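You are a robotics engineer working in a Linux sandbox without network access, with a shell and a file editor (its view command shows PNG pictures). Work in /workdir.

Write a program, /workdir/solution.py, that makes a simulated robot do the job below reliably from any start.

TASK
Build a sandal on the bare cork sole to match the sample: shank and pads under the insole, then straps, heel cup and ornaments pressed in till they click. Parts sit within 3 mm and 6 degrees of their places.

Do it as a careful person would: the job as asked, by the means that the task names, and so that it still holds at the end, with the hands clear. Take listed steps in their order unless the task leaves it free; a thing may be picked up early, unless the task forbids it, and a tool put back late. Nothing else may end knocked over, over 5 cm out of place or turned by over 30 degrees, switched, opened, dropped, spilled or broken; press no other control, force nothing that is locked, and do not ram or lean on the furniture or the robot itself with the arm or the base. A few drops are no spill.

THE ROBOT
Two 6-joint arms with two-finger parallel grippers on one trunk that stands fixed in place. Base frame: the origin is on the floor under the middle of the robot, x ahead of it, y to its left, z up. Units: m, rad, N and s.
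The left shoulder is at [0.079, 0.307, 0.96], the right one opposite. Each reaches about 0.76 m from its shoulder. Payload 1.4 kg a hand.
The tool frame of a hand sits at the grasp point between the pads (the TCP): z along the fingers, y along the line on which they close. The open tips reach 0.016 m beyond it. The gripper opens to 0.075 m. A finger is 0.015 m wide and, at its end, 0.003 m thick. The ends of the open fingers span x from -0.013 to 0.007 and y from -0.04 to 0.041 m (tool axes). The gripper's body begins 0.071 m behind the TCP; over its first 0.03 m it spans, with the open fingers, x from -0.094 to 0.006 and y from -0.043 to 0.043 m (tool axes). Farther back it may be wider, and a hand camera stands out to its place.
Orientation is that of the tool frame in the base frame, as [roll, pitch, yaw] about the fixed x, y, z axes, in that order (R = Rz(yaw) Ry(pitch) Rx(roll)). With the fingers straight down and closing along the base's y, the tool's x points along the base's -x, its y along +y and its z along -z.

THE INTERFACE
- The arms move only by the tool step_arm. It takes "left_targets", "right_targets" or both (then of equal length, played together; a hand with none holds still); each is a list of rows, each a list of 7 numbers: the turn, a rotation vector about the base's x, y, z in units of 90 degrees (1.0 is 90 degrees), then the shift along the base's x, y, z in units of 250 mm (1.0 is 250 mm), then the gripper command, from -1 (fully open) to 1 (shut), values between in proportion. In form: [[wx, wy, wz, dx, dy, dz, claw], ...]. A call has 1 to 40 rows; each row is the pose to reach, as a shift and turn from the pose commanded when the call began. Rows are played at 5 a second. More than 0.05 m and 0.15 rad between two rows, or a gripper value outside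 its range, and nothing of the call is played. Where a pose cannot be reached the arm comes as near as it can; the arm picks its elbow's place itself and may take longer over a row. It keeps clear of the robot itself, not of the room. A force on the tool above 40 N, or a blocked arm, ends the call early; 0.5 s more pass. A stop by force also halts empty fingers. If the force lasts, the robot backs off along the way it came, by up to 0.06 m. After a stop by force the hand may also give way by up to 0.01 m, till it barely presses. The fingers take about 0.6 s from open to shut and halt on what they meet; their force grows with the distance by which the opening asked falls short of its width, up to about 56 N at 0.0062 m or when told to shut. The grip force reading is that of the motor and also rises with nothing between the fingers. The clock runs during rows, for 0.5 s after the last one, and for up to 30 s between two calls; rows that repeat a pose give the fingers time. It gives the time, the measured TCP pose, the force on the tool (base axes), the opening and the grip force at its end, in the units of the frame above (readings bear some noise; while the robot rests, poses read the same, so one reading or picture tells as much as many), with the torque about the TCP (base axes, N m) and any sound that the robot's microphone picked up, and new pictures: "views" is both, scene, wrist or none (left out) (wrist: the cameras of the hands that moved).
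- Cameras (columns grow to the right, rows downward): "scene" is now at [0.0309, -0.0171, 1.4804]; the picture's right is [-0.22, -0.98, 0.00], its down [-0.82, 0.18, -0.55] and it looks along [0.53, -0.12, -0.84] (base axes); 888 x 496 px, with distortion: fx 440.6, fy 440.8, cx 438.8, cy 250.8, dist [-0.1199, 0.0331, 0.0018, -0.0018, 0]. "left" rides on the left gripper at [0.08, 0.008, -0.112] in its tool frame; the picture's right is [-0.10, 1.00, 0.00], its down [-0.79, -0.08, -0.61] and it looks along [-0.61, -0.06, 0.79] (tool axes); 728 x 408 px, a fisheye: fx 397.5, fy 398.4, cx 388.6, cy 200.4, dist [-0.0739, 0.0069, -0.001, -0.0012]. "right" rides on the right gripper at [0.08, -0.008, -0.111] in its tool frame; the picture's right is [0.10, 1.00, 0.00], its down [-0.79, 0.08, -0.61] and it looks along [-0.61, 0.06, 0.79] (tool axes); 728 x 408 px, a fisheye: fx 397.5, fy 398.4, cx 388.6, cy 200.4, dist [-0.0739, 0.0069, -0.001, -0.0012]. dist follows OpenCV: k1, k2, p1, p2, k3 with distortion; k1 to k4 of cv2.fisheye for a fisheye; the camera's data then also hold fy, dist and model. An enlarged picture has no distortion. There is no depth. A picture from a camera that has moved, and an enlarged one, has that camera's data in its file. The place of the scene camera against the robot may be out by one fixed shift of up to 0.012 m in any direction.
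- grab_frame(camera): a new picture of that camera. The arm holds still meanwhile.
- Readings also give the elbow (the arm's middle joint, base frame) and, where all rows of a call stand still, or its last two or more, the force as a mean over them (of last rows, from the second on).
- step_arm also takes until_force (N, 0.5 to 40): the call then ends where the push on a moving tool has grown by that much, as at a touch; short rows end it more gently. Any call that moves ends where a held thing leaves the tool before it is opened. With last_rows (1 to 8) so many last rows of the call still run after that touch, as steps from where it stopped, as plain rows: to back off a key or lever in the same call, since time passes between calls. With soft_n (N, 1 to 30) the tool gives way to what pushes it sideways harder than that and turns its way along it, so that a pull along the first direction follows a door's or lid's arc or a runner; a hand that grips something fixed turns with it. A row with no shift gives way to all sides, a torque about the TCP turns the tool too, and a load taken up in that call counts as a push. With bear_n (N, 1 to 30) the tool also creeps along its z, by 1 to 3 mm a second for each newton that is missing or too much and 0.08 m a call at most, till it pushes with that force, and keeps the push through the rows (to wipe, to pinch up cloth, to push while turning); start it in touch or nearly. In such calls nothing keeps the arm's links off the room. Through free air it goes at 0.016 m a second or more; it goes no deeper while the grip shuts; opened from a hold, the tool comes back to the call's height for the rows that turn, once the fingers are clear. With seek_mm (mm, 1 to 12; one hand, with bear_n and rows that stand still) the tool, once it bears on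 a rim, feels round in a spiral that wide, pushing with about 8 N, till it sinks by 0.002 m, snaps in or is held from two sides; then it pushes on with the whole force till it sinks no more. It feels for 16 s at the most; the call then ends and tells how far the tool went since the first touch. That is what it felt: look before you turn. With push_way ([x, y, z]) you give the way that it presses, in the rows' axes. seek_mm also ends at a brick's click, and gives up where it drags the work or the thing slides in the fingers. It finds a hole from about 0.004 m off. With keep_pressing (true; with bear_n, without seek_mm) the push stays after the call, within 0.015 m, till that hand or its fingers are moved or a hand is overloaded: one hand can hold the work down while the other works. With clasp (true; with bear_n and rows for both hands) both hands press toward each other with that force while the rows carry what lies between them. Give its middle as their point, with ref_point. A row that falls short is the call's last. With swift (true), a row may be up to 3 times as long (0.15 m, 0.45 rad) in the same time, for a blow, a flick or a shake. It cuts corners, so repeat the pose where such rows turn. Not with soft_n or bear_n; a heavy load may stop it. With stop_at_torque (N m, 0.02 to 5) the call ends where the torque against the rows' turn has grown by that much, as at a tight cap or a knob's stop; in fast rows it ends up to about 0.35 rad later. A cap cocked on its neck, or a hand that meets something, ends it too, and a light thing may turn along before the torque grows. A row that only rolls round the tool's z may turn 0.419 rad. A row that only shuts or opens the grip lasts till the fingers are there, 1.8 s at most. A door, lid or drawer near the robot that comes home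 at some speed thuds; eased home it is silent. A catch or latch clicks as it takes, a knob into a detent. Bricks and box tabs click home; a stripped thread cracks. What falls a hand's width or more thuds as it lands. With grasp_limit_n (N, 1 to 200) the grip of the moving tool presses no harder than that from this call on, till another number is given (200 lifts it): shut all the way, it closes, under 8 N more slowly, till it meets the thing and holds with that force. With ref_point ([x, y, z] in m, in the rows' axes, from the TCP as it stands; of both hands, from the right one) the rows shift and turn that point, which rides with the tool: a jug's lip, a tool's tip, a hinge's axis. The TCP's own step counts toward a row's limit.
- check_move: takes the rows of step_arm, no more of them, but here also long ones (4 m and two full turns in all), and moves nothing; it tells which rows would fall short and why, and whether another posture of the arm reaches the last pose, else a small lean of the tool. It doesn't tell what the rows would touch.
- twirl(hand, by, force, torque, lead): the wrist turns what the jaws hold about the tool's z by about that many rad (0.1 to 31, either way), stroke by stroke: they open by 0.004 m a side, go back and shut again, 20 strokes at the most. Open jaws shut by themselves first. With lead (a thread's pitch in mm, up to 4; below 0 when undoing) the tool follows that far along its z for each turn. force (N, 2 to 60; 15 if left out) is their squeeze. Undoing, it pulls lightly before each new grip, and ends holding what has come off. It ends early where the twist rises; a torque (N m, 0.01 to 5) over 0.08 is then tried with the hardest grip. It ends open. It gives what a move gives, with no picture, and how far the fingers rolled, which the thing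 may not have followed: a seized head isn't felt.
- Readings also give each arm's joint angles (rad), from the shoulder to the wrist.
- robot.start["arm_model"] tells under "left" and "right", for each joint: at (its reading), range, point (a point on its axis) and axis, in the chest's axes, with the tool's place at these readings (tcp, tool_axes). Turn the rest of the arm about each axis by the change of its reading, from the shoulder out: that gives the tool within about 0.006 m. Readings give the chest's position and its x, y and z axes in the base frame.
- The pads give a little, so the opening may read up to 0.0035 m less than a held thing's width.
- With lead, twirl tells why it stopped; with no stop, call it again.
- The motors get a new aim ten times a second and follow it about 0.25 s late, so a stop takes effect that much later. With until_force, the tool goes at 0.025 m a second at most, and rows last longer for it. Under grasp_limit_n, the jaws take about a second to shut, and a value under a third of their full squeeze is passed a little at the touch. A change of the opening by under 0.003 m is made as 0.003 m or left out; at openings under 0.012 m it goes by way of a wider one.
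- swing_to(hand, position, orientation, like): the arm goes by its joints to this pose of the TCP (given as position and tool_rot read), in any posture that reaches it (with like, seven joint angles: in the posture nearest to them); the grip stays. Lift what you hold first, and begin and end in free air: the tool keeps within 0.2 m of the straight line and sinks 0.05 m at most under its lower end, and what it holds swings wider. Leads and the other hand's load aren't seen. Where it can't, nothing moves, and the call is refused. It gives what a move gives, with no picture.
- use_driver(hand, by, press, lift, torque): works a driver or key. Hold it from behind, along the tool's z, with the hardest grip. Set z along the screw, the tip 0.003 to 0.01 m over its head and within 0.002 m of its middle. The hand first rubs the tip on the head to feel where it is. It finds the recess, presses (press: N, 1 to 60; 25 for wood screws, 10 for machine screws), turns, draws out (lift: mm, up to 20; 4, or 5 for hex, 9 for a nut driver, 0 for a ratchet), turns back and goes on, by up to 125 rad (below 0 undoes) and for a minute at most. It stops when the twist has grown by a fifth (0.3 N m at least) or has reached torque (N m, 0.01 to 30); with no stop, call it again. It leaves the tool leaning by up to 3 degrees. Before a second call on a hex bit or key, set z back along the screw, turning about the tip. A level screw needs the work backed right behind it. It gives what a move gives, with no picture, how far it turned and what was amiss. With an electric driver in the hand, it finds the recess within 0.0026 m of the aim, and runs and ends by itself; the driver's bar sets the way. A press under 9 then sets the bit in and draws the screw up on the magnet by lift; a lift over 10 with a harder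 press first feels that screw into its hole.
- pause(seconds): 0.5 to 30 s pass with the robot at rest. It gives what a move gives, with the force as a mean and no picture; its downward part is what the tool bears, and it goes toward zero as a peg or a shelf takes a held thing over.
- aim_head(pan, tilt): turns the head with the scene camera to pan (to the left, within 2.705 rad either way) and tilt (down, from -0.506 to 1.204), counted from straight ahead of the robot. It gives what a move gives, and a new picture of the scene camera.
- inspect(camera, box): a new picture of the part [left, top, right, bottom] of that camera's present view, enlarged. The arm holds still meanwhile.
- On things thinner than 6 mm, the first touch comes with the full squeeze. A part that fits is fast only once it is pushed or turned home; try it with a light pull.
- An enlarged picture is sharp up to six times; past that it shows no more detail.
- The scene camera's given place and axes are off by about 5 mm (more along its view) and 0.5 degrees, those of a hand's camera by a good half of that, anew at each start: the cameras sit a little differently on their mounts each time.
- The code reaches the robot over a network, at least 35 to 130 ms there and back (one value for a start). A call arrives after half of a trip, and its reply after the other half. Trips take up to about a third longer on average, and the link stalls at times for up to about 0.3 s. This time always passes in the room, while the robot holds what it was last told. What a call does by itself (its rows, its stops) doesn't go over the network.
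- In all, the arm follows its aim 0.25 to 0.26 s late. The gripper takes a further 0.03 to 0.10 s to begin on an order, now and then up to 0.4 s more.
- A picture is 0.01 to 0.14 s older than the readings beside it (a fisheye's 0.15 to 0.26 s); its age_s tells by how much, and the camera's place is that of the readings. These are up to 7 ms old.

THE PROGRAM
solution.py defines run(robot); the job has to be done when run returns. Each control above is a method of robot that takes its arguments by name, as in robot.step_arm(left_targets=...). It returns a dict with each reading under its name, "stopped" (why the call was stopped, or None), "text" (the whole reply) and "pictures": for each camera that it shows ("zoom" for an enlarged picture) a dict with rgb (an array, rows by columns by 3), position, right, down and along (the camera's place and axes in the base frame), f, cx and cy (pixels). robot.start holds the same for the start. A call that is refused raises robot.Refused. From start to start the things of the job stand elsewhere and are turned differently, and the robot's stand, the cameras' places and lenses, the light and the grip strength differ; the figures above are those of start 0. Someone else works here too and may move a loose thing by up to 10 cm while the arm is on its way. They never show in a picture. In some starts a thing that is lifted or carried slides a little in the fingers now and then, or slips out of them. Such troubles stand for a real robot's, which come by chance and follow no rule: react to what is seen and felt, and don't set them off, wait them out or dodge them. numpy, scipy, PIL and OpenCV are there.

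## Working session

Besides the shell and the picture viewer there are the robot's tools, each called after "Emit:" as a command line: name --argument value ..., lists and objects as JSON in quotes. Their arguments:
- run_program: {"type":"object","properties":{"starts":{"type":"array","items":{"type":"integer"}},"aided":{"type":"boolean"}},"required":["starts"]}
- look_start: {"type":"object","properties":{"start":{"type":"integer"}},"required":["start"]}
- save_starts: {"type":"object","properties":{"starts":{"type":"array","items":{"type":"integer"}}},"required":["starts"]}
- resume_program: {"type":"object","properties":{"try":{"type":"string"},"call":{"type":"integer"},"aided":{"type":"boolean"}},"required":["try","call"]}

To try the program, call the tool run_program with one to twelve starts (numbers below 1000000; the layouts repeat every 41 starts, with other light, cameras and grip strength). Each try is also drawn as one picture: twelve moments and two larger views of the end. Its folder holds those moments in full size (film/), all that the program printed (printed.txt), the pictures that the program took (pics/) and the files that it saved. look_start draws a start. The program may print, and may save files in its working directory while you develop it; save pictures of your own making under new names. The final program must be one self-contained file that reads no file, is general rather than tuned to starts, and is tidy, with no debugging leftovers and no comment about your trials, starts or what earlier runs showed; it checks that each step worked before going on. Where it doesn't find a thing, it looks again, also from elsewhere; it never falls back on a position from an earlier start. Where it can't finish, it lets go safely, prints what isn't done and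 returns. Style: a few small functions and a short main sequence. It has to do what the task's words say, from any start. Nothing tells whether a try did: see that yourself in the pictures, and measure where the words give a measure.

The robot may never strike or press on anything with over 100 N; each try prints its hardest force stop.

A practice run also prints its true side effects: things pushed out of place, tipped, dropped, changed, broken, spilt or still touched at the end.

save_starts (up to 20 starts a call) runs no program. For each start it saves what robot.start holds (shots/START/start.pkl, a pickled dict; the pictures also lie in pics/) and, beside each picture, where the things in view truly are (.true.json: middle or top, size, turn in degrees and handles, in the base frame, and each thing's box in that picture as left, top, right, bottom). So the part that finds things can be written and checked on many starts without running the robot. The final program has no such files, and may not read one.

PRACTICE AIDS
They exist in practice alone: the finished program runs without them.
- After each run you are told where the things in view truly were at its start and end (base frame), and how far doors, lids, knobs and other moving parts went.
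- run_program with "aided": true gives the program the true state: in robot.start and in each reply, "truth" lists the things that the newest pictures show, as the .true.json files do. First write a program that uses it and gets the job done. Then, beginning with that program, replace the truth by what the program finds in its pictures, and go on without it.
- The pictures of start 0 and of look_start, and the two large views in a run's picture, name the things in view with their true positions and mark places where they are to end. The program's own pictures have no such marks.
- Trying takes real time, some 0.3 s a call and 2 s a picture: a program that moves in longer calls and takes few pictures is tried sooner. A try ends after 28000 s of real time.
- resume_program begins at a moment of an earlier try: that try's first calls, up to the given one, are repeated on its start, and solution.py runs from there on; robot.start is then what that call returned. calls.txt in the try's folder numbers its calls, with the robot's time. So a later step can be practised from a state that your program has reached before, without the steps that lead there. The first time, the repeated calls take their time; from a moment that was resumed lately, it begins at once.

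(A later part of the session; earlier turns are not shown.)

View /workdir/v/m.png

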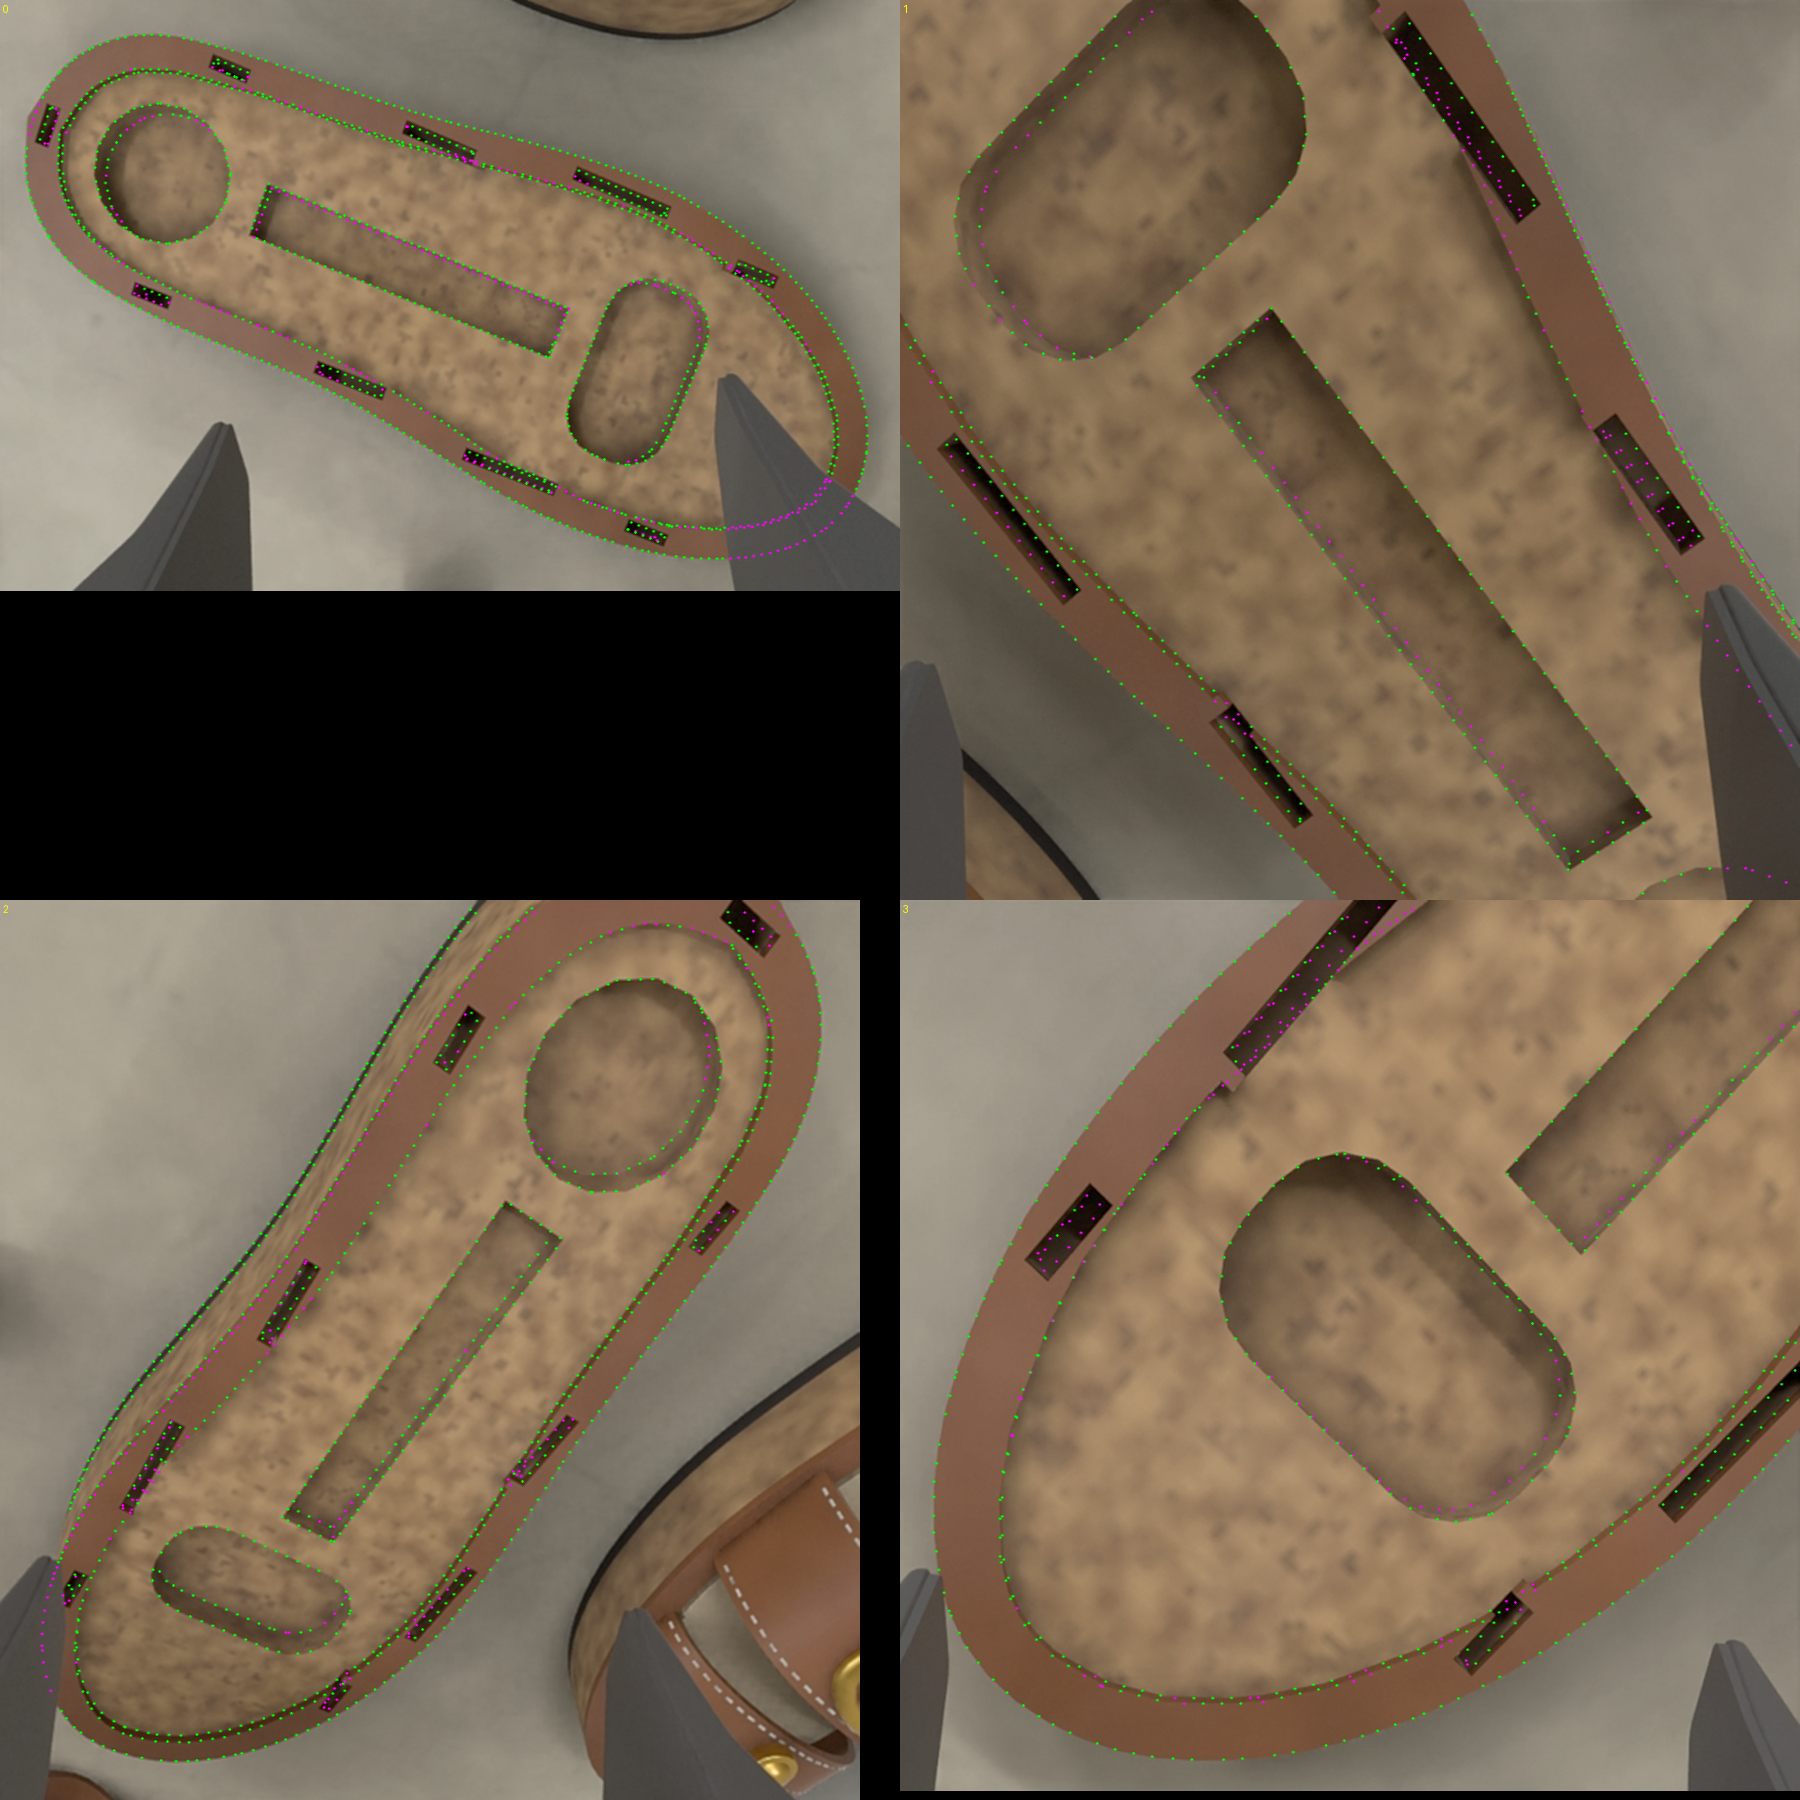

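```bash
cd /workdir && ls -la . src dev runs && cat src/10_geom.py
```

```text
.:
total 68
drwxr-xr-x  9 agent agent  4096 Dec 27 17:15 .
drwxr-xr-x 22 root  root   4096 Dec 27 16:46 ..
-rw-r--r--  1 agent agent   195 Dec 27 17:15 build.py
drwxr-xr-x  3 agent agent  4096 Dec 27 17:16 dev
-rw-r--r--  1 agent agent   798 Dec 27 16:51 mont.py
drwxr-xr-x  2 agent agent  4096 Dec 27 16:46 pics
drwxr-xr-x 10 agent agent  4096 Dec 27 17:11 runs
drwxr-xr-x 32 agent agent  4096 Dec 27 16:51 shots
-rw-r--r--  1 agent agent 14291 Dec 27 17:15 sol.py
-rw-r--r--  1 agent agent  1310 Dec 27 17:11 solution.py
drwxr-xr-x  2 agent agent  4096 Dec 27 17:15 src
drwxr-xr-x  3 agent agent  4096 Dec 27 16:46 start0
drwxr-xr-x  2 agent agent  4096 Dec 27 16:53 v

dev:
total 52
drwxr-xr-x 3 agent agent 4096 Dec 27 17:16 .
drwxr-xr-x 9 agent agent 4096 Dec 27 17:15 ..
drwxr-xr-x 2 agent agent 4096 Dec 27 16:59 __pycache__
-rw-r--r-- 1 agent agent  585 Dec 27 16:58 an1.py
-rw-r--r-- 1 agent agent 4717 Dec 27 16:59 arm0.py
-rw-r--r-- 1 agent agent 3540 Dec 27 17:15 ba.py
-rw-r--r-- 1 agent agent 1043 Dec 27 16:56 kin.py
-rw-r--r-- 1 agent agent 3901 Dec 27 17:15 m_sole.py
-rw-r--r-- 1 agent agent  465 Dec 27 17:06 show.py
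-rw-r--r-- 1 agent agent 5529 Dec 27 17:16 sole.pkl
-rw-r--r-- 1 agent agent 2938 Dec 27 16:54 x0.py

runs:
total 40
drwxr-xr-x 10 agent agent 4096 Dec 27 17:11 .
drwxr-xr-x  9 agent agent 4096 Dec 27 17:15 ..
drwxr-xr-x  3 agent agent 4096 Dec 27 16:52 003_start1
drwxr-xr-x  4 agent agent 4096 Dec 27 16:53 004_start1
drwxr-xr-x  4 agent agent 4096 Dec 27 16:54 005_start1
drwxr-xr-x  4 agent agent 4096 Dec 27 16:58 006_start1
drwxr-xr-x  4 agent agent 4096 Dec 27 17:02 007_start1
drwxr-xr-x  4 agent agent 4096 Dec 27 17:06 008_start1
drwxr-xr-x  4 agent agent 4096 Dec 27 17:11 009_start1
drwxr-xr-x  4 agent agent 4096 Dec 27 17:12 010_start1

src:
total 24
drwxr-xr-x 2 agent agent 4096 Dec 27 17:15 .
drwxr-xr-x 9 agent agent 4096 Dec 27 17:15 ..
-rw-r--r-- 1 agent agent 6295 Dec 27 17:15 10_geom.py
-rw-r--r-- 1 agent agent 7996 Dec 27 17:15 30_vision.py
import itertools

import cv2
import numpy as np
from scipy import ndimage, sparse
from scipy.spatial.transform import Rotation

MM = 0.001
UP = np.array([0.0, 0.0, 1.0])


# ---------------------------------------------------------------- geometry

def turn(axis, angle):
    """Rotation matrices about axis 0, 1 or 2."""
    angle = np.asarray(angle, float)
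    i, j = (axis + 1) % 3, (axis + 2) % 3
    R = np.zeros(angle.shape + (3, 3))
    R[..., axis, axis] = 1
    R[..., i, i] = R[..., j, j] = np.cos(angle)
    R[..., j, i] = np.sin(angle)
    R[..., i, j] = -np.sin(angle)
    return R


def pose(R=np.eye(3), p=(0, 0, 0)):
    R, p = np.asarray(R, float), np.asarray(p, float)
    T = np.zeros(np.broadcast_shapes(R.shape[:-2], p.shape[:-1]) + (4, 4))
    T[..., :3, :3], T[..., :3, 3], T[..., 3, 3] = R, p, 1
    return T


def shift(*p):
    return pose(p=np.ravel(p))


def inv(T):
    Rt = T[..., :3, :3].swapaxes(-1, -2)
    return pose(Rt, -(Rt @ T[..., :3, 3:])[..., 0])


def apply(T, points):
    return points @ T[..., :3, :3].swapaxes(-1, -2) + T[..., None, :3, 3]


def unit(v):
    return v / (np.linalg.norm(v, axis=-1, keepdims=True) + 1e-12)


def rotvec(R):
    return Rotation.from_matrix(R[..., :3, :3]).as_rotvec()


def gap(A, B):
    """Shift and turn (6 numbers, in the parent's axes) that take pose B to pose A."""
    return np.r_[A[:3, 3] - B[:3, 3], rotvec(A[:3, :3] @ B[:3, :3].T)]


def nudged(T, d):
    return pose(Rotation.from_rotvec(d[3:]).as_matrix() @ T[:3, :3], T[:3, 3] + d[:3])


# ---------------------------------------------------------------- solids

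TABLE, LEATHER, CORK, PIT, BLACK, BEIGE, WOOD, GOLD, SILVER, STEEL, BLUE, GREEN, FINGER = range(13)
COLOURS = np.array([
    [140, 131, 112], [112, 64, 40], [140, 102, 60], [100, 74, 46], [34, 28, 24], [172, 144, 106],
    [132, 100, 64], [150, 108, 26], [138, 136, 134], [104, 102, 102], [48, 92, 140], [66, 102, 42],
    [44, 42, 42]], float)


def area_vector(loop):
    return np.cross(loop, np.roll(loop, -1, axis=0)).sum(0) / 2


def loft(rings, material, caps=True):
    """Faces of the solid that runs through these rings of points (mm)."""
    rings = np.asarray(rings, float)
    sides = np.stack([rings[:-1], np.roll(rings[:-1], -1, 1), np.roll(rings[1:], -1, 1), rings[1:]], 2)
    loops = list(sides.reshape(-1, 4, 3)) + [rings[0][::-1], rings[-1]]
    way = 1 if sum(area_vector(loop) @ loop.mean(0) for loop in loops) > 0 else -1
    return [(material, [loop[::way]]) for loop in (loops if caps else loops[:-2])]


def level(outline, z):
    return np.c_[outline, np.full(len(outline), z)]


def prism(outline, low, high, material, caps=True):
    return loft([level(outline, low), level(outline, high)], material, caps)


def pit(outline, low, high, material):
    """Walls of a hollow."""
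    return [(material, [loop[::-1]]) for _, (loop,) in prism(outline, low, high, material, caps=False)]


def flat(outline, z, material, holes=()):
    loop = level(outline, z)
    return [(material, [loop[::1 if area_vector(loop)[2] > 0 else -1]] + [level(h, z) for h in holes])]


def oblong(w, h, x=0, y=0, r=0, steps=4):
    corners = np.array([[1, 1], [-1, 1], [-1, -1], [1, -1]]) * [w / 2 - r, h / 2 - r] + [x, y]
    if not r:
        return corners
    a = (np.arange(4)[:, None] + np.linspace(0, 1, steps + 1)) * np.pi / 2
    return (corners[:, None] + r * np.stack([np.cos(a), np.sin(a)], -1)).reshape(-1, 2)


def circle(r, x=0, y=0, n=24):
    a = np.arange(n) * 2 * np.pi / n
    return np.c_[x + r * np.cos(a), y + r * np.sin(a)]


def normals_of(line):
    d = unit(np.gradient(line, axis=0))
    return np.c_[d[:, 1], -d[:, 0]]


class Solid:
    """Flat faces with their colours, and the edges where they meet."""

    def __init__(self, faces):
        self.material = np.array([m for m, _ in faces])
        self.normal = unit(np.array([area_vector(loops[0]) for _, loops in faces]))
        self.anchor = np.array([loops[0].mean(0) for _, loops in faces]) * MM
        loops = [(f, loop) for f, (_, ls) in enumerate(faces) for loop in ls]
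        ends = np.concatenate([np.stack([loop, np.roll(loop, -1, 0)], 1) for _, loop in loops])
        owner = np.concatenate([np.full(len(loop), f) for f, loop in loops])
        ids = np.unique(ends.reshape(-1, 3).round(4) + 0.0, axis=0, return_inverse=True)[1].reshape(-1, 2)
        _, self.first, edge = np.unique(np.sort(ids, 1), axis=0, return_index=True, return_inverse=True)
        self.ends = ends[self.first] * MM
        self.sides = np.stack([owner[self.first]] * 2, 1)
        self.sides[edge.ravel(), 1] = owner
        self.rims = sparse.csr_matrix((np.ones(len(owner), np.float32), (owner, edge.ravel())))
        a, b = self.sides.T
        self.sharp = (a == b) | (self.material[a] != self.material[b]) | ((self.normal[a] * self.normal[b]).sum(1) < 0.8)
        self.points = np.unique(self.ends.reshape(-1, 3), axis=0)
        self.low, self.high = self.points.min(0), self.points.max(0)
        self.middle = (self.low + self.high) / 2
        self.radius = np.linalg.norm(self.points - self.middle, axis=1).max()

    def hit(self, T, rays):
        """Depth and face met by each ray (x, y at depth 1) of a camera in whose frame this lies at T."""
        depth, face = np.full(len(rays), np.inf), np.full(len(rays), -1)
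        ends = apply(T, self.ends)
        if ends[..., 2].max() < 0.02:
            return depth, face
        ends = (ends[..., :2] / np.maximum(ends[..., 2:], 0.005)).astype(np.float32)
        near = np.flatnonzero(((rays >= ends.min((0, 1))) & (rays <= ends.max((0, 1)))).all(1))
        (x0, y0), (x1, y1) = ends.transpose(1, 2, 0)[..., None]
        x, y = rays[near].T.astype(np.float32)
        crossed = ((y0 > y) != (y1 > y)) & (((x1 - x0) * (y - y0) > (y1 - y0) * (x - x0)) == (y1 > y0))
        normal = self.normal @ T[:3, :3].T
        offset = (normal * apply(T, self.anchor)).sum(1)
        front = np.flatnonzero(offset < 0)
        f, r = np.nonzero((self.rims[front] @ crossed.astype(np.float32)).astype(np.int8) & 1)
        f, r = front[f], near[r]
        z = np.abs(offset[f] / ((normal[f, :2] * rays[r]).sum(1) + normal[f, 2] + 1e-12))
        order = np.argsort(-z)
        depth[r[order]], face[r[order]] = z[order], f[order]
        return depth, face
```

```bash
cd /workdir && cat src/30_vision.py && cat dev/x0.py dev/arm0.py
```

```text
# ---------------------------------------------------------------- seeing

def tone(rgb):
    """Brightness, redness and yellowness, such that light and colour cast only add to them."""
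    r, g, b = np.moveaxis(np.log(np.asarray(rgb, np.float32) + 6), -1, 0)
    return np.stack([0.35 * (r + g + b) / 3, 1.3 * (r - g), 0.9 * (g - b)], -1).astype(np.float32)


TONES = tone(COLOURS)


class Picture:
    """A picture without distortion and its camera's pose in some frame."""

    def __init__(self, shot, T=None):
        self.T = pose(np.c_[shot["right"], shot["down"], shot["along"]], shot["position"]) if T is None else T
        self.f, self.centre = shot["f"], np.array([shot["cx"], shot["cy"]]) - 0.5
        self.rgb = np.asarray(shot["rgb"])
        self.size = np.array(self.rgb.shape[1::-1])
        self.blurs = {}

    def tones(self, blur):
        if blur not in self.blurs:
            self.blurs[blur] = tone(cv2.GaussianBlur(self.rgb.astype(np.float32), (0, 0), blur))
        return self.blurs[blur]

    def pixels(self, points):
        local = (points - self.T[:3, 3]) @ self.T[:3, :3]
        return local[..., :2] / np.maximum(local[..., 2:], 1e-3) * self.f + self.centre

    def read(self, pixels, blur):
        x, y = np.moveaxis(pixels.astype(np.float32), -1, 0)
        return cv2.remap(self.tones(blur), x, y, cv2.INTER_LINEAR, borderMode=cv2.BORDER_REPLICATE)


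class Outline:
    """Points on the visible edges of a solid, with the change of tone to be expected across each."""

    def __init__(self, picture, solid, T, others=(), count=400, margin=3):
        view = inv(picture.T)
        local = view @ T
        front = ((inv(local)[:3, 3] - solid.anchor) * solid.normal).sum(1) > 0
        a, b = front[solid.sides.T]
        edges = np.flatnonzero((a != b) | (a & solid.sharp))
        ends = picture.pixels(apply(T, solid.ends[edges]))
        along = ends[:, 1] - ends[:, 0]
        run = np.r_[0, np.cumsum(np.minimum(np.linalg.norm(along, axis=1), 1000))]
        at = np.arange(0.5, count) / count * run[-1]
        k = np.searchsorted(run, at) - 1
        edge, part = edges[k], (at - run[k]) / (run[k + 1] - run[k])
        points = solid.ends[edge, 0] + part[:, None] * (solid.ends[edge, 1] - solid.ends[edge, 0])
        depth, pixels = apply(local, points)[:, 2], picture.pixels(apply(T, points))
        normal = unit(along[k])[:, ::-1] * [1, -1]
        rays = (np.r_[pixels - 0.05 * normal, pixels + 0.05 * normal] - picture.centre) / picture.f
        z, face = solid.hit(local, rays)
        own = face >= 0
        material = np.where(own, solid.material[face], TABLE)
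        for other, place in others:
            z2, face2 = other.hit(view @ place, rays)
            nearer = z2 < z
            z[nearer], material[nearer], own[nearer] = z2[nearer], other.material[face2[nearer]], False
        z, own, material, face = (v.reshape(2, -1) for v in (z, own, material, face))
        on = own & (np.abs(z - depth) < 0.6 * MM)
        smooth = on.all(0) & (material[0] == material[1]) & (solid.normal[face].prod(0).sum(1) > 0.8)
        inside = ((pixels > margin) & (pixels < picture.size - margin)).all(1)
        keep = on.any(0) & (z.min(0) > depth - 0.6 * MM) & ~smooth & inside & (depth > 0.02)
        self.edge, self.part, self.points, self.normal = edge[keep], part[keep], points[keep], normal[keep]
        self.pixels, self.material, self.on = pixels[keep], material[:, keep], on[:, keep]
        self.change = TONES[self.material[1]] - TONES[self.material[0]]
        self.plain = np.linalg.norm(self.change, axis=1) < 0.05
        self.change[self.plain] = [0.1, 0, 0]
        self.spacing = run[-1] / count

    def strength(self, step):
        """How well steps of tone, one set for each point, agree with those expected: 0 to 1."""
        shape = (-1,) + (1,) * (step.ndim - 2)
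        size = np.linalg.norm(self.change, axis=1).reshape(shape)
        seen = np.einsum("n...k,nk->n...", step, unit(self.change).astype(np.float32))
        seen = np.where(self.plain.reshape(shape), np.abs(step[..., 0]), seen)
        return np.maximum(seen, 0) / (np.abs(seen) + 0.25 * size + 0.03)

    def measure(self, picture, reach):
        """Offset of the best edge within reach (pixels) along each point's normal, and its strength."""
        blur = 0.8 if reach < 10 else 1.5
        stride = max(0.5, reach / 16)
        s = np.arange(-reach, reach + 0.01, stride)
        line = self.pixels[:, None] + s[:, None] * self.normal[:, None]
        n, t = self.normal[:, None], self.normal[:, None, ::-1] * [1, -1]
        step = sum(picture.read(line + 1.3 * blur * n + k * t, blur) - picture.read(line - 1.3 * blur * n + k * t, blur)
                   for k in (-1.5, 0, 1.5)) / 3
        power = self.strength(step)
        peak = (power[:, 1:-1] >= power[:, :-2]) & (power[:, 1:-1] > power[:, 2:])
        best = np.argmax(peak * power[:, 1:-1] * (1 - 0.35 * (s[1:-1] / reach) ** 2), axis=1)
        rows = np.arange(len(best))
        a, b, c = (power[rows, best + i] for i in range(3))
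        offset = s[best + 1] + stride * np.clip(0.5 * (a - c) / np.minimum(a - 2 * b + c, -1e-6), -1, 1)
        return offset, b * peak[rows, best]


def slopes(picture, outline, T):
    """Pixels by which each outline point moves along its normal for a nudge of the pose T."""
    world = apply(T, outline.points)
    local = (world - picture.T[:3, 3]) @ picture.T[:3, :3]
    n = outline.normal
    g = np.c_[n, -(n * local[:, :2]).sum(1) / local[:, 2]] * (picture.f / local[:, 2:]) @ picture.T[:3, :3].T
    return np.c_[g, np.cross(world - T[:3, 3], g)]


def slide(picture, outline, reach):
    """The shift in the picture, up to reach pixels, at which the outline fits best, and how well."""
    stride = max(1.5, reach / 20)
    s = np.arange(-reach, reach + 0.01, stride)
    grid = np.stack(np.meshgrid(s, s), -1).reshape(-1, 2)
    blur = round(0.7 * stride * 2) / 2
    at, n = outline.pixels[:, None] + grid, 1.5 * blur * outline.normal[:, None]
    power = outline.strength(picture.read(at + n, blur) - picture.read(at - n, blur))
    weight = np.where(outline.plain, 0.3, 1.0)
    score = weight @ power / weight.sum() * (1 - 0.1 * (grid ** 2).sum(1) / reach ** 2)
    return grid[score.argmax()], score.max()


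class Fit:
    """The pose of a solid that best explains the edges in some pictures, given a guess and its spread."""

    def __init__(self, views, solid, guess, spread, reaches=(16, 8, 4, 3), start=None, count=500):
        self.T = guess if start is None else start
        prior = np.diag(1 / np.square(spread)) if np.ndim(spread) == 1 else spread
        self.quality, self.info, self.seen = 0.0, prior, 0
        for reach in reaches:
            outlines = [(p, Outline(p, solid, self.T, others, count)) for p, others in views]
            outlines = [(p, o) for p, o in outlines if len(o.points)]
            if sum(len(o.points) for _, o in outlines) < 15:
                self.quality = 0.0
                return
            J = np.concatenate([slopes(p, o, self.T) for p, o in outlines])
            offset, power = np.concatenate([o.measure(p, reach) for p, o in outlines], axis=1)
            plain = np.concatenate([o.plain for _, o in outlines])
            density = np.concatenate([np.full(len(o.points), min(1, o.spacing / 12)) for _, o in outlines])
            trust = np.clip(power / 0.6, 0, 1) ** 2 * np.where(plain, 0.3, 1) * density
            d, pull = np.zeros(6), gap(guess, self.T)
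            for scale in reach * np.geomspace(0.6, 0.2, 6):
                w = trust / (1 + ((offset - J @ d) / scale) ** 2) ** 2 / (0.7 * scale) ** 2
                self.info = J.T @ (w[:, None] * J) + prior
                d = np.linalg.solve(self.info, J.T @ (w * offset) + prior @ pull)
            self.T = nudged(self.T, d)
            good = (np.abs(offset - J @ d) < 1.5) & (power > 0.3)
            self.quality, self.seen = np.average(good, weights=np.where(plain, 0.1, 1)), len(good)
"""exploration helpers"""
import numpy as np, pickle, os, sys, time, cv2
from scipy.spatial.transform import Rotation as Rot
np.set_printoptions(precision=4,suppress=True,linewidth=200)
def T_(R=None,p=None):
    T=np.eye(4)
    if R is not None: T[:3,:3]=R
    if p is not None: T[:3,3]=p
    return T
def rv(v): return Rot.from_rotvec(v).as_matrix()
def vr(R): return Rot.from_matrix(R).as_rotvec()
def Rz(a): return rv([0,0,a])
def Ry(a): return rv([0,a,0])
def Rx(a): return rv([a,0,0])
DOWN=np.diag([-1.,1,-1])
class Bot:
    def __init__(s,robot):
        s.r=robot; s.st=dict(robot.start); s.grip={'left':-1,'right':-1}; s.log=[]; s.n=0
    def call(s,name,tag=None,**k):
        t=time.time()
        r=getattr(s.r,name)(**k); s.n+=1
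        s.st.update(r)
        e={kk:v for kk,v in s.st.items() if kk not in('pictures',)}
        e['pictures']=r.get('pictures',{}); e['call']=name; e['args']=k; e['tag']=tag; e['n']=s.n; e['wall']=time.time()-t
        s.log.append(e)
        return r
    def save(s): pickle.dump(s.log,open('log.pkl','wb'))
    def pose(s,h): return T_(Rot.from_euler('xyz',s.st[h+'_tool_rot']).as_matrix(),s.st[h+'_position'])
    def rel(s,h,dp,dr=(0,0,0),grip=None,step=0.04,astep=0.13,hold=0,**k):
        if grip is not None: s.grip[h]=grip
        dp=np.array(dp,float);dr=np.array(dr,float)
        n=int(max(1,np.ceil(np.linalg.norm(dp)/step),np.ceil(np.linalg.norm(dr)/astep)))
        rows=[list(dr*(i/n)/(np.pi/2))+list(dp*(i/n)/0.25)+[s.grip[h]] for i in range(1,n+1)]
        rows+=[rows[-1]]*hold
        r=s.call('step_arm',**{h+'_targets':[[float(x) for x in row] for row in rows]},**k)
        if r['stopped']: print('STOP',r['stopped'])
        return r
    def go(s,h,T,it=1,**k):
        for i in range(it):
            P=s.pose(h)
            r=s.rel(h,T[:3,3]-P[:3,3],vr(T[:3,:3]@P[:3,:3].T),**k)
            P=s.pose(h)
            print(h,'err',(P[:3,3]-T[:3,3])*1000,np.degrees(vr(P[:3,:3]@T[:3,:3].T)),'F',s.st[h+'_ft_force'],'t',s.st['time_s'],round(s.log[-1]['wall'],2))
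        return r
    def zoom(s,cam,box,tag=None):
        return s.call('inspect',tag=tag,camera=cam,box=[int(x) for x in box])['pictures']['zoom']
    def frame(s,cam,tag=None):
        return s.call('grab_frame',tag=tag,camera=cam)['pictures'][cam]
def camT(p): return T_(np.array([p['right'],p['down'],p['along']]).T,p['position'])
def project(p,X,T=None):
    T=camT(p) if T is None else T
    Y=(np.atleast_2d(X)-T[:3,3])@T[:3,:3]
    x=Y[:,:2]/Y[:,2:]
    m=p.get('model'); d=p.get('dist')
    if m=='fisheye':
        r=np.linalg.norm(x,axis=1,keepdims=True)+1e-12; th=np.arctan(r)
        x=x/r*th*(1+d[0]*th**2+d[1]*th**4+d[2]*th**6+d[3]*th**8)
    elif m=='radial':
        r2=(x**2).sum(1,keepdims=True); a,b=x[:,:1],x[:,1:]
        x=x*(1+d[0]*r2+d[1]*r2**2+d[4]*r2**3)+np.hstack([2*d[2]*a*b+d[3]*(r2+2*a*a),d[2]*(r2+2*b*b)+2*d[3]*a*b])
    return x*[p['f'],p.get('fy',p['f'])]+[p['cx'],p['cy']]
from x0 import *
def rot(axis,a):
    a=np.asarray(a,float); c,s=np.cos(a),np.sin(a); R=np.zeros(a.shape+(3,3)); i,j=(axis+1)%3,(axis+2)%3
    R[...,axis,axis]=1;R[...,i,i]=c;R[...,j,j]=c;R[...,j,i]=s;R[...,i,j]=-s
    return R
R0=np.array([[0,0,1.],[0,1,0],[-1,0,0]])
L1=0.264; FX,FZ=0.245,0.06; L2=np.hypot(FX,FZ); A2=np.arctan2(FZ,FX); L3=0.074; TZ,TX=0.1663,0.044
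class Arm:
    """u = yaw, shoulder, elbow, wrist pitch, wrist yaw, roll"""
    def __init__(s,b,h):
        s.b=b;s.h=h;s.sg=1 if h=='right' else -1
        s.base=np.array([0.06,-0.3*s.sg,0.96])
        r=np.array([[-2.583,3.019],[-1.536,2.059],[0.035,3.054],[-1.536,1.536],[-1.536,1.536],[-2.059,2.059]]); r[0]=np.sort(r[0]*s.sg); s.lo,s.hi=r.T
        s.cmd=None; s.grip=-1
    def fk(s,u,jac=False):
        u=np.asarray(u,float); a=u[...,1]; b=a+u[...,2]-np.pi/2; th=b+u[...,3]
        Z=rot(2,u[...,0]); pts=[]
        r=0.02+0*a;z=0*a
        P=lambda r,z: s.base+Z[...,0]*r[...,None]+np.array([0,0,1.])*z[...,None]
        p2=P(r,z); r=r+L1*np.sin(a); z=z+L1*np.cos(a); p3=P(r,z)
        r=r+L2*np.cos(A2-b); z=z+L2*np.sin(A2-b); p4=P(r,z)
        W=P(r+L3*np.cos(th),z-L3*np.sin(th))
        R4=Z@rot(1,th); R5=R4@rot(2,u[...,4]); R=R5@rot(0,u[...,5])@R0
        T=np.zeros(u.shape[:-1]+(4,4)); T[...,:3,:3]=R; T[...,:3,3]=W+TZ*R[...,2]+TX*R[...,0]; T[...,3,3]=1
        if not jac: return T
        pts=np.stack([s.base+0*W,p2,p3,p4,W,W],-2); ax=np.stack([Z[...,2],Z[...,1],Z[...,1],Z[...,1],R4[...,2],R5[...,0]],-2)
        J=np.concatenate([np.cross(ax,T[...,None,:3,3]-pts),ax],-1).swapaxes(-1,-2)
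        return T,J,pts
    def ik(s,T):
        R=T[...,:3,:3]; W=T[...,:3,3]-TZ*R[...,2]-TX*R[...,0]-s.base
        yaw=np.arctan2(W[...,1],W[...,0]); M=rot(2,-yaw)@R@R0.T
        wy=np.arcsin(np.clip(M[...,1,0],-1,1)); th=np.arctan2(-M[...,2,0],M[...,0,0]); ro=np.arctan2(-M[...,1,2],M[...,1,1])
        r=np.hypot(W[...,0],W[...,1])-0.02-L3*np.cos(th); z=W[...,2]+L3*np.sin(th); d=np.hypot(r,z)
        a=np.arctan2(r,z)-np.arccos(np.clip((L1**2+d**2-L2**2)/(2*L1*d),-1,1))
        b=A2-np.arctan2(z-L1*np.cos(a),r-L1*np.sin(a))
        u=np.stack([yaw,a,b-a+np.pi/2,th-b,wy,ro],-1)
        m=np.minimum(np.minimum(u-s.lo,s.hi-u).min(-1),(L1+L2-d)*8)
        return u,m
    def pose(s): return s.b.pose(s.h)
    def q(s): return s.ik(s.pose())[0]
    def swing(s,T):
        s.b.call('swing_to',hand=s.h,position=[float(x) for x in T[:3,3]],orientation=[float(x) for x in Rot.from_matrix(T[:3,:3]).as_euler('xyz')]); s.cmd=T.copy()
    def rows(s,Ts,tag=None,**k):
        rows=[[float(x) for x in np.r_[vr(T[:3,:3]@s.cmd[:3,:3].T)/(np.pi/2),(T[:3,3]-s.cmd[:3,3])/0.25,s.grip]] for T in Ts]
        r=s.b.call('step_arm',tag=tag,**{s.h+'_targets':rows},**k); s.cmd=Ts[-1].copy(); s.b.log[-1]['cmd']=(s.h,s.cmd)
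        if r['stopped']: print('STOP',r['stopped'])
        return r
    def joint(s,u,hold=0,**k):
        u0=s.ik(s.cmd)[0]; n=1
        while True:
            Ts=s.fk(u0+np.linspace(0,1,n+1)[:,None]*(u-u0))
            if np.linalg.norm(np.diff(Ts[:,:3,3],axis=0),axis=1).max()<0.045 and Rot.from_matrix(Ts[1:,:3,:3]@Ts[:-1,:3,:3].swapaxes(1,2)).magnitude().max()<0.14: break
            n+=1
        Ts=list(Ts[1:])+[Ts[-1]]*hold
        while len(Ts)>20: s.rows(Ts[:20]); Ts=Ts[20:]
        return s.rows(Ts,**k)
    def go(s,T,**k):
        u,m=s.ik(T)
        if m<0: print('UNREACH',m,u)
        return s.joint(u,**k)
    def via(s,T,z=0.93,**k):
        for X in (s.cmd,T):
            X=X.copy()
            for zz in np.arange(z,X[2,3],-0.01):
                Y=X.copy();Y[2,3]=zz
                if s.ik(Y)[1]>0.03: X=Y;break
            s.go(X)
        return s.go(T,**k)
def mount(b,h):
    return np.linalg.inv(T_(Rot.from_euler('xyz',b.r.start[h+'_tool_rot']).as_matrix(),b.r.start[h+'_position']))@camT(b.r.start['pictures'][h])
def look_poses(arm,M,target,az,el,dist,zmin=0.82):
    """tool pose whose camera sees target from direction (az,el), a little above the fingertips in the picture"""
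    d=-np.array([np.cos(el)*np.cos(az),np.cos(el)*np.sin(az),np.sin(el)]); best=None
    c=np.array([0,-0.22,1.]);c/=np.linalg.norm(c)
    Ra=Rot.align_vectors([d],[c])[0].as_matrix()
    for ro in np.arange(0,2*np.pi,0.1):
        T=T_(rv(d*ro)@Ra,target-d*dist)@np.linalg.inv(M)
        u,m=arm.ik(T)
        pts=np.array([[0,.045,.016],[0,-.045,.016],[-.094,.05,-.071],[-.094,-.05,-.071],[.1,0,-.11],[-.044,0,-.25]])@T[:3,:3].T+T[:3,3]
        if m<0.05 or pts[:,2].min()<zmin or pts[:,0].max()>0.68 or pts[:,0].min()<0.2 or np.abs(pts[:,1]).max()>0.58: continue
        sc=min(m,0.4)+min(pts[:,2].min(),0.88)*5
        if best is None or sc>best[0]: best=(sc,T)
    return None if best is None else best[1]
```

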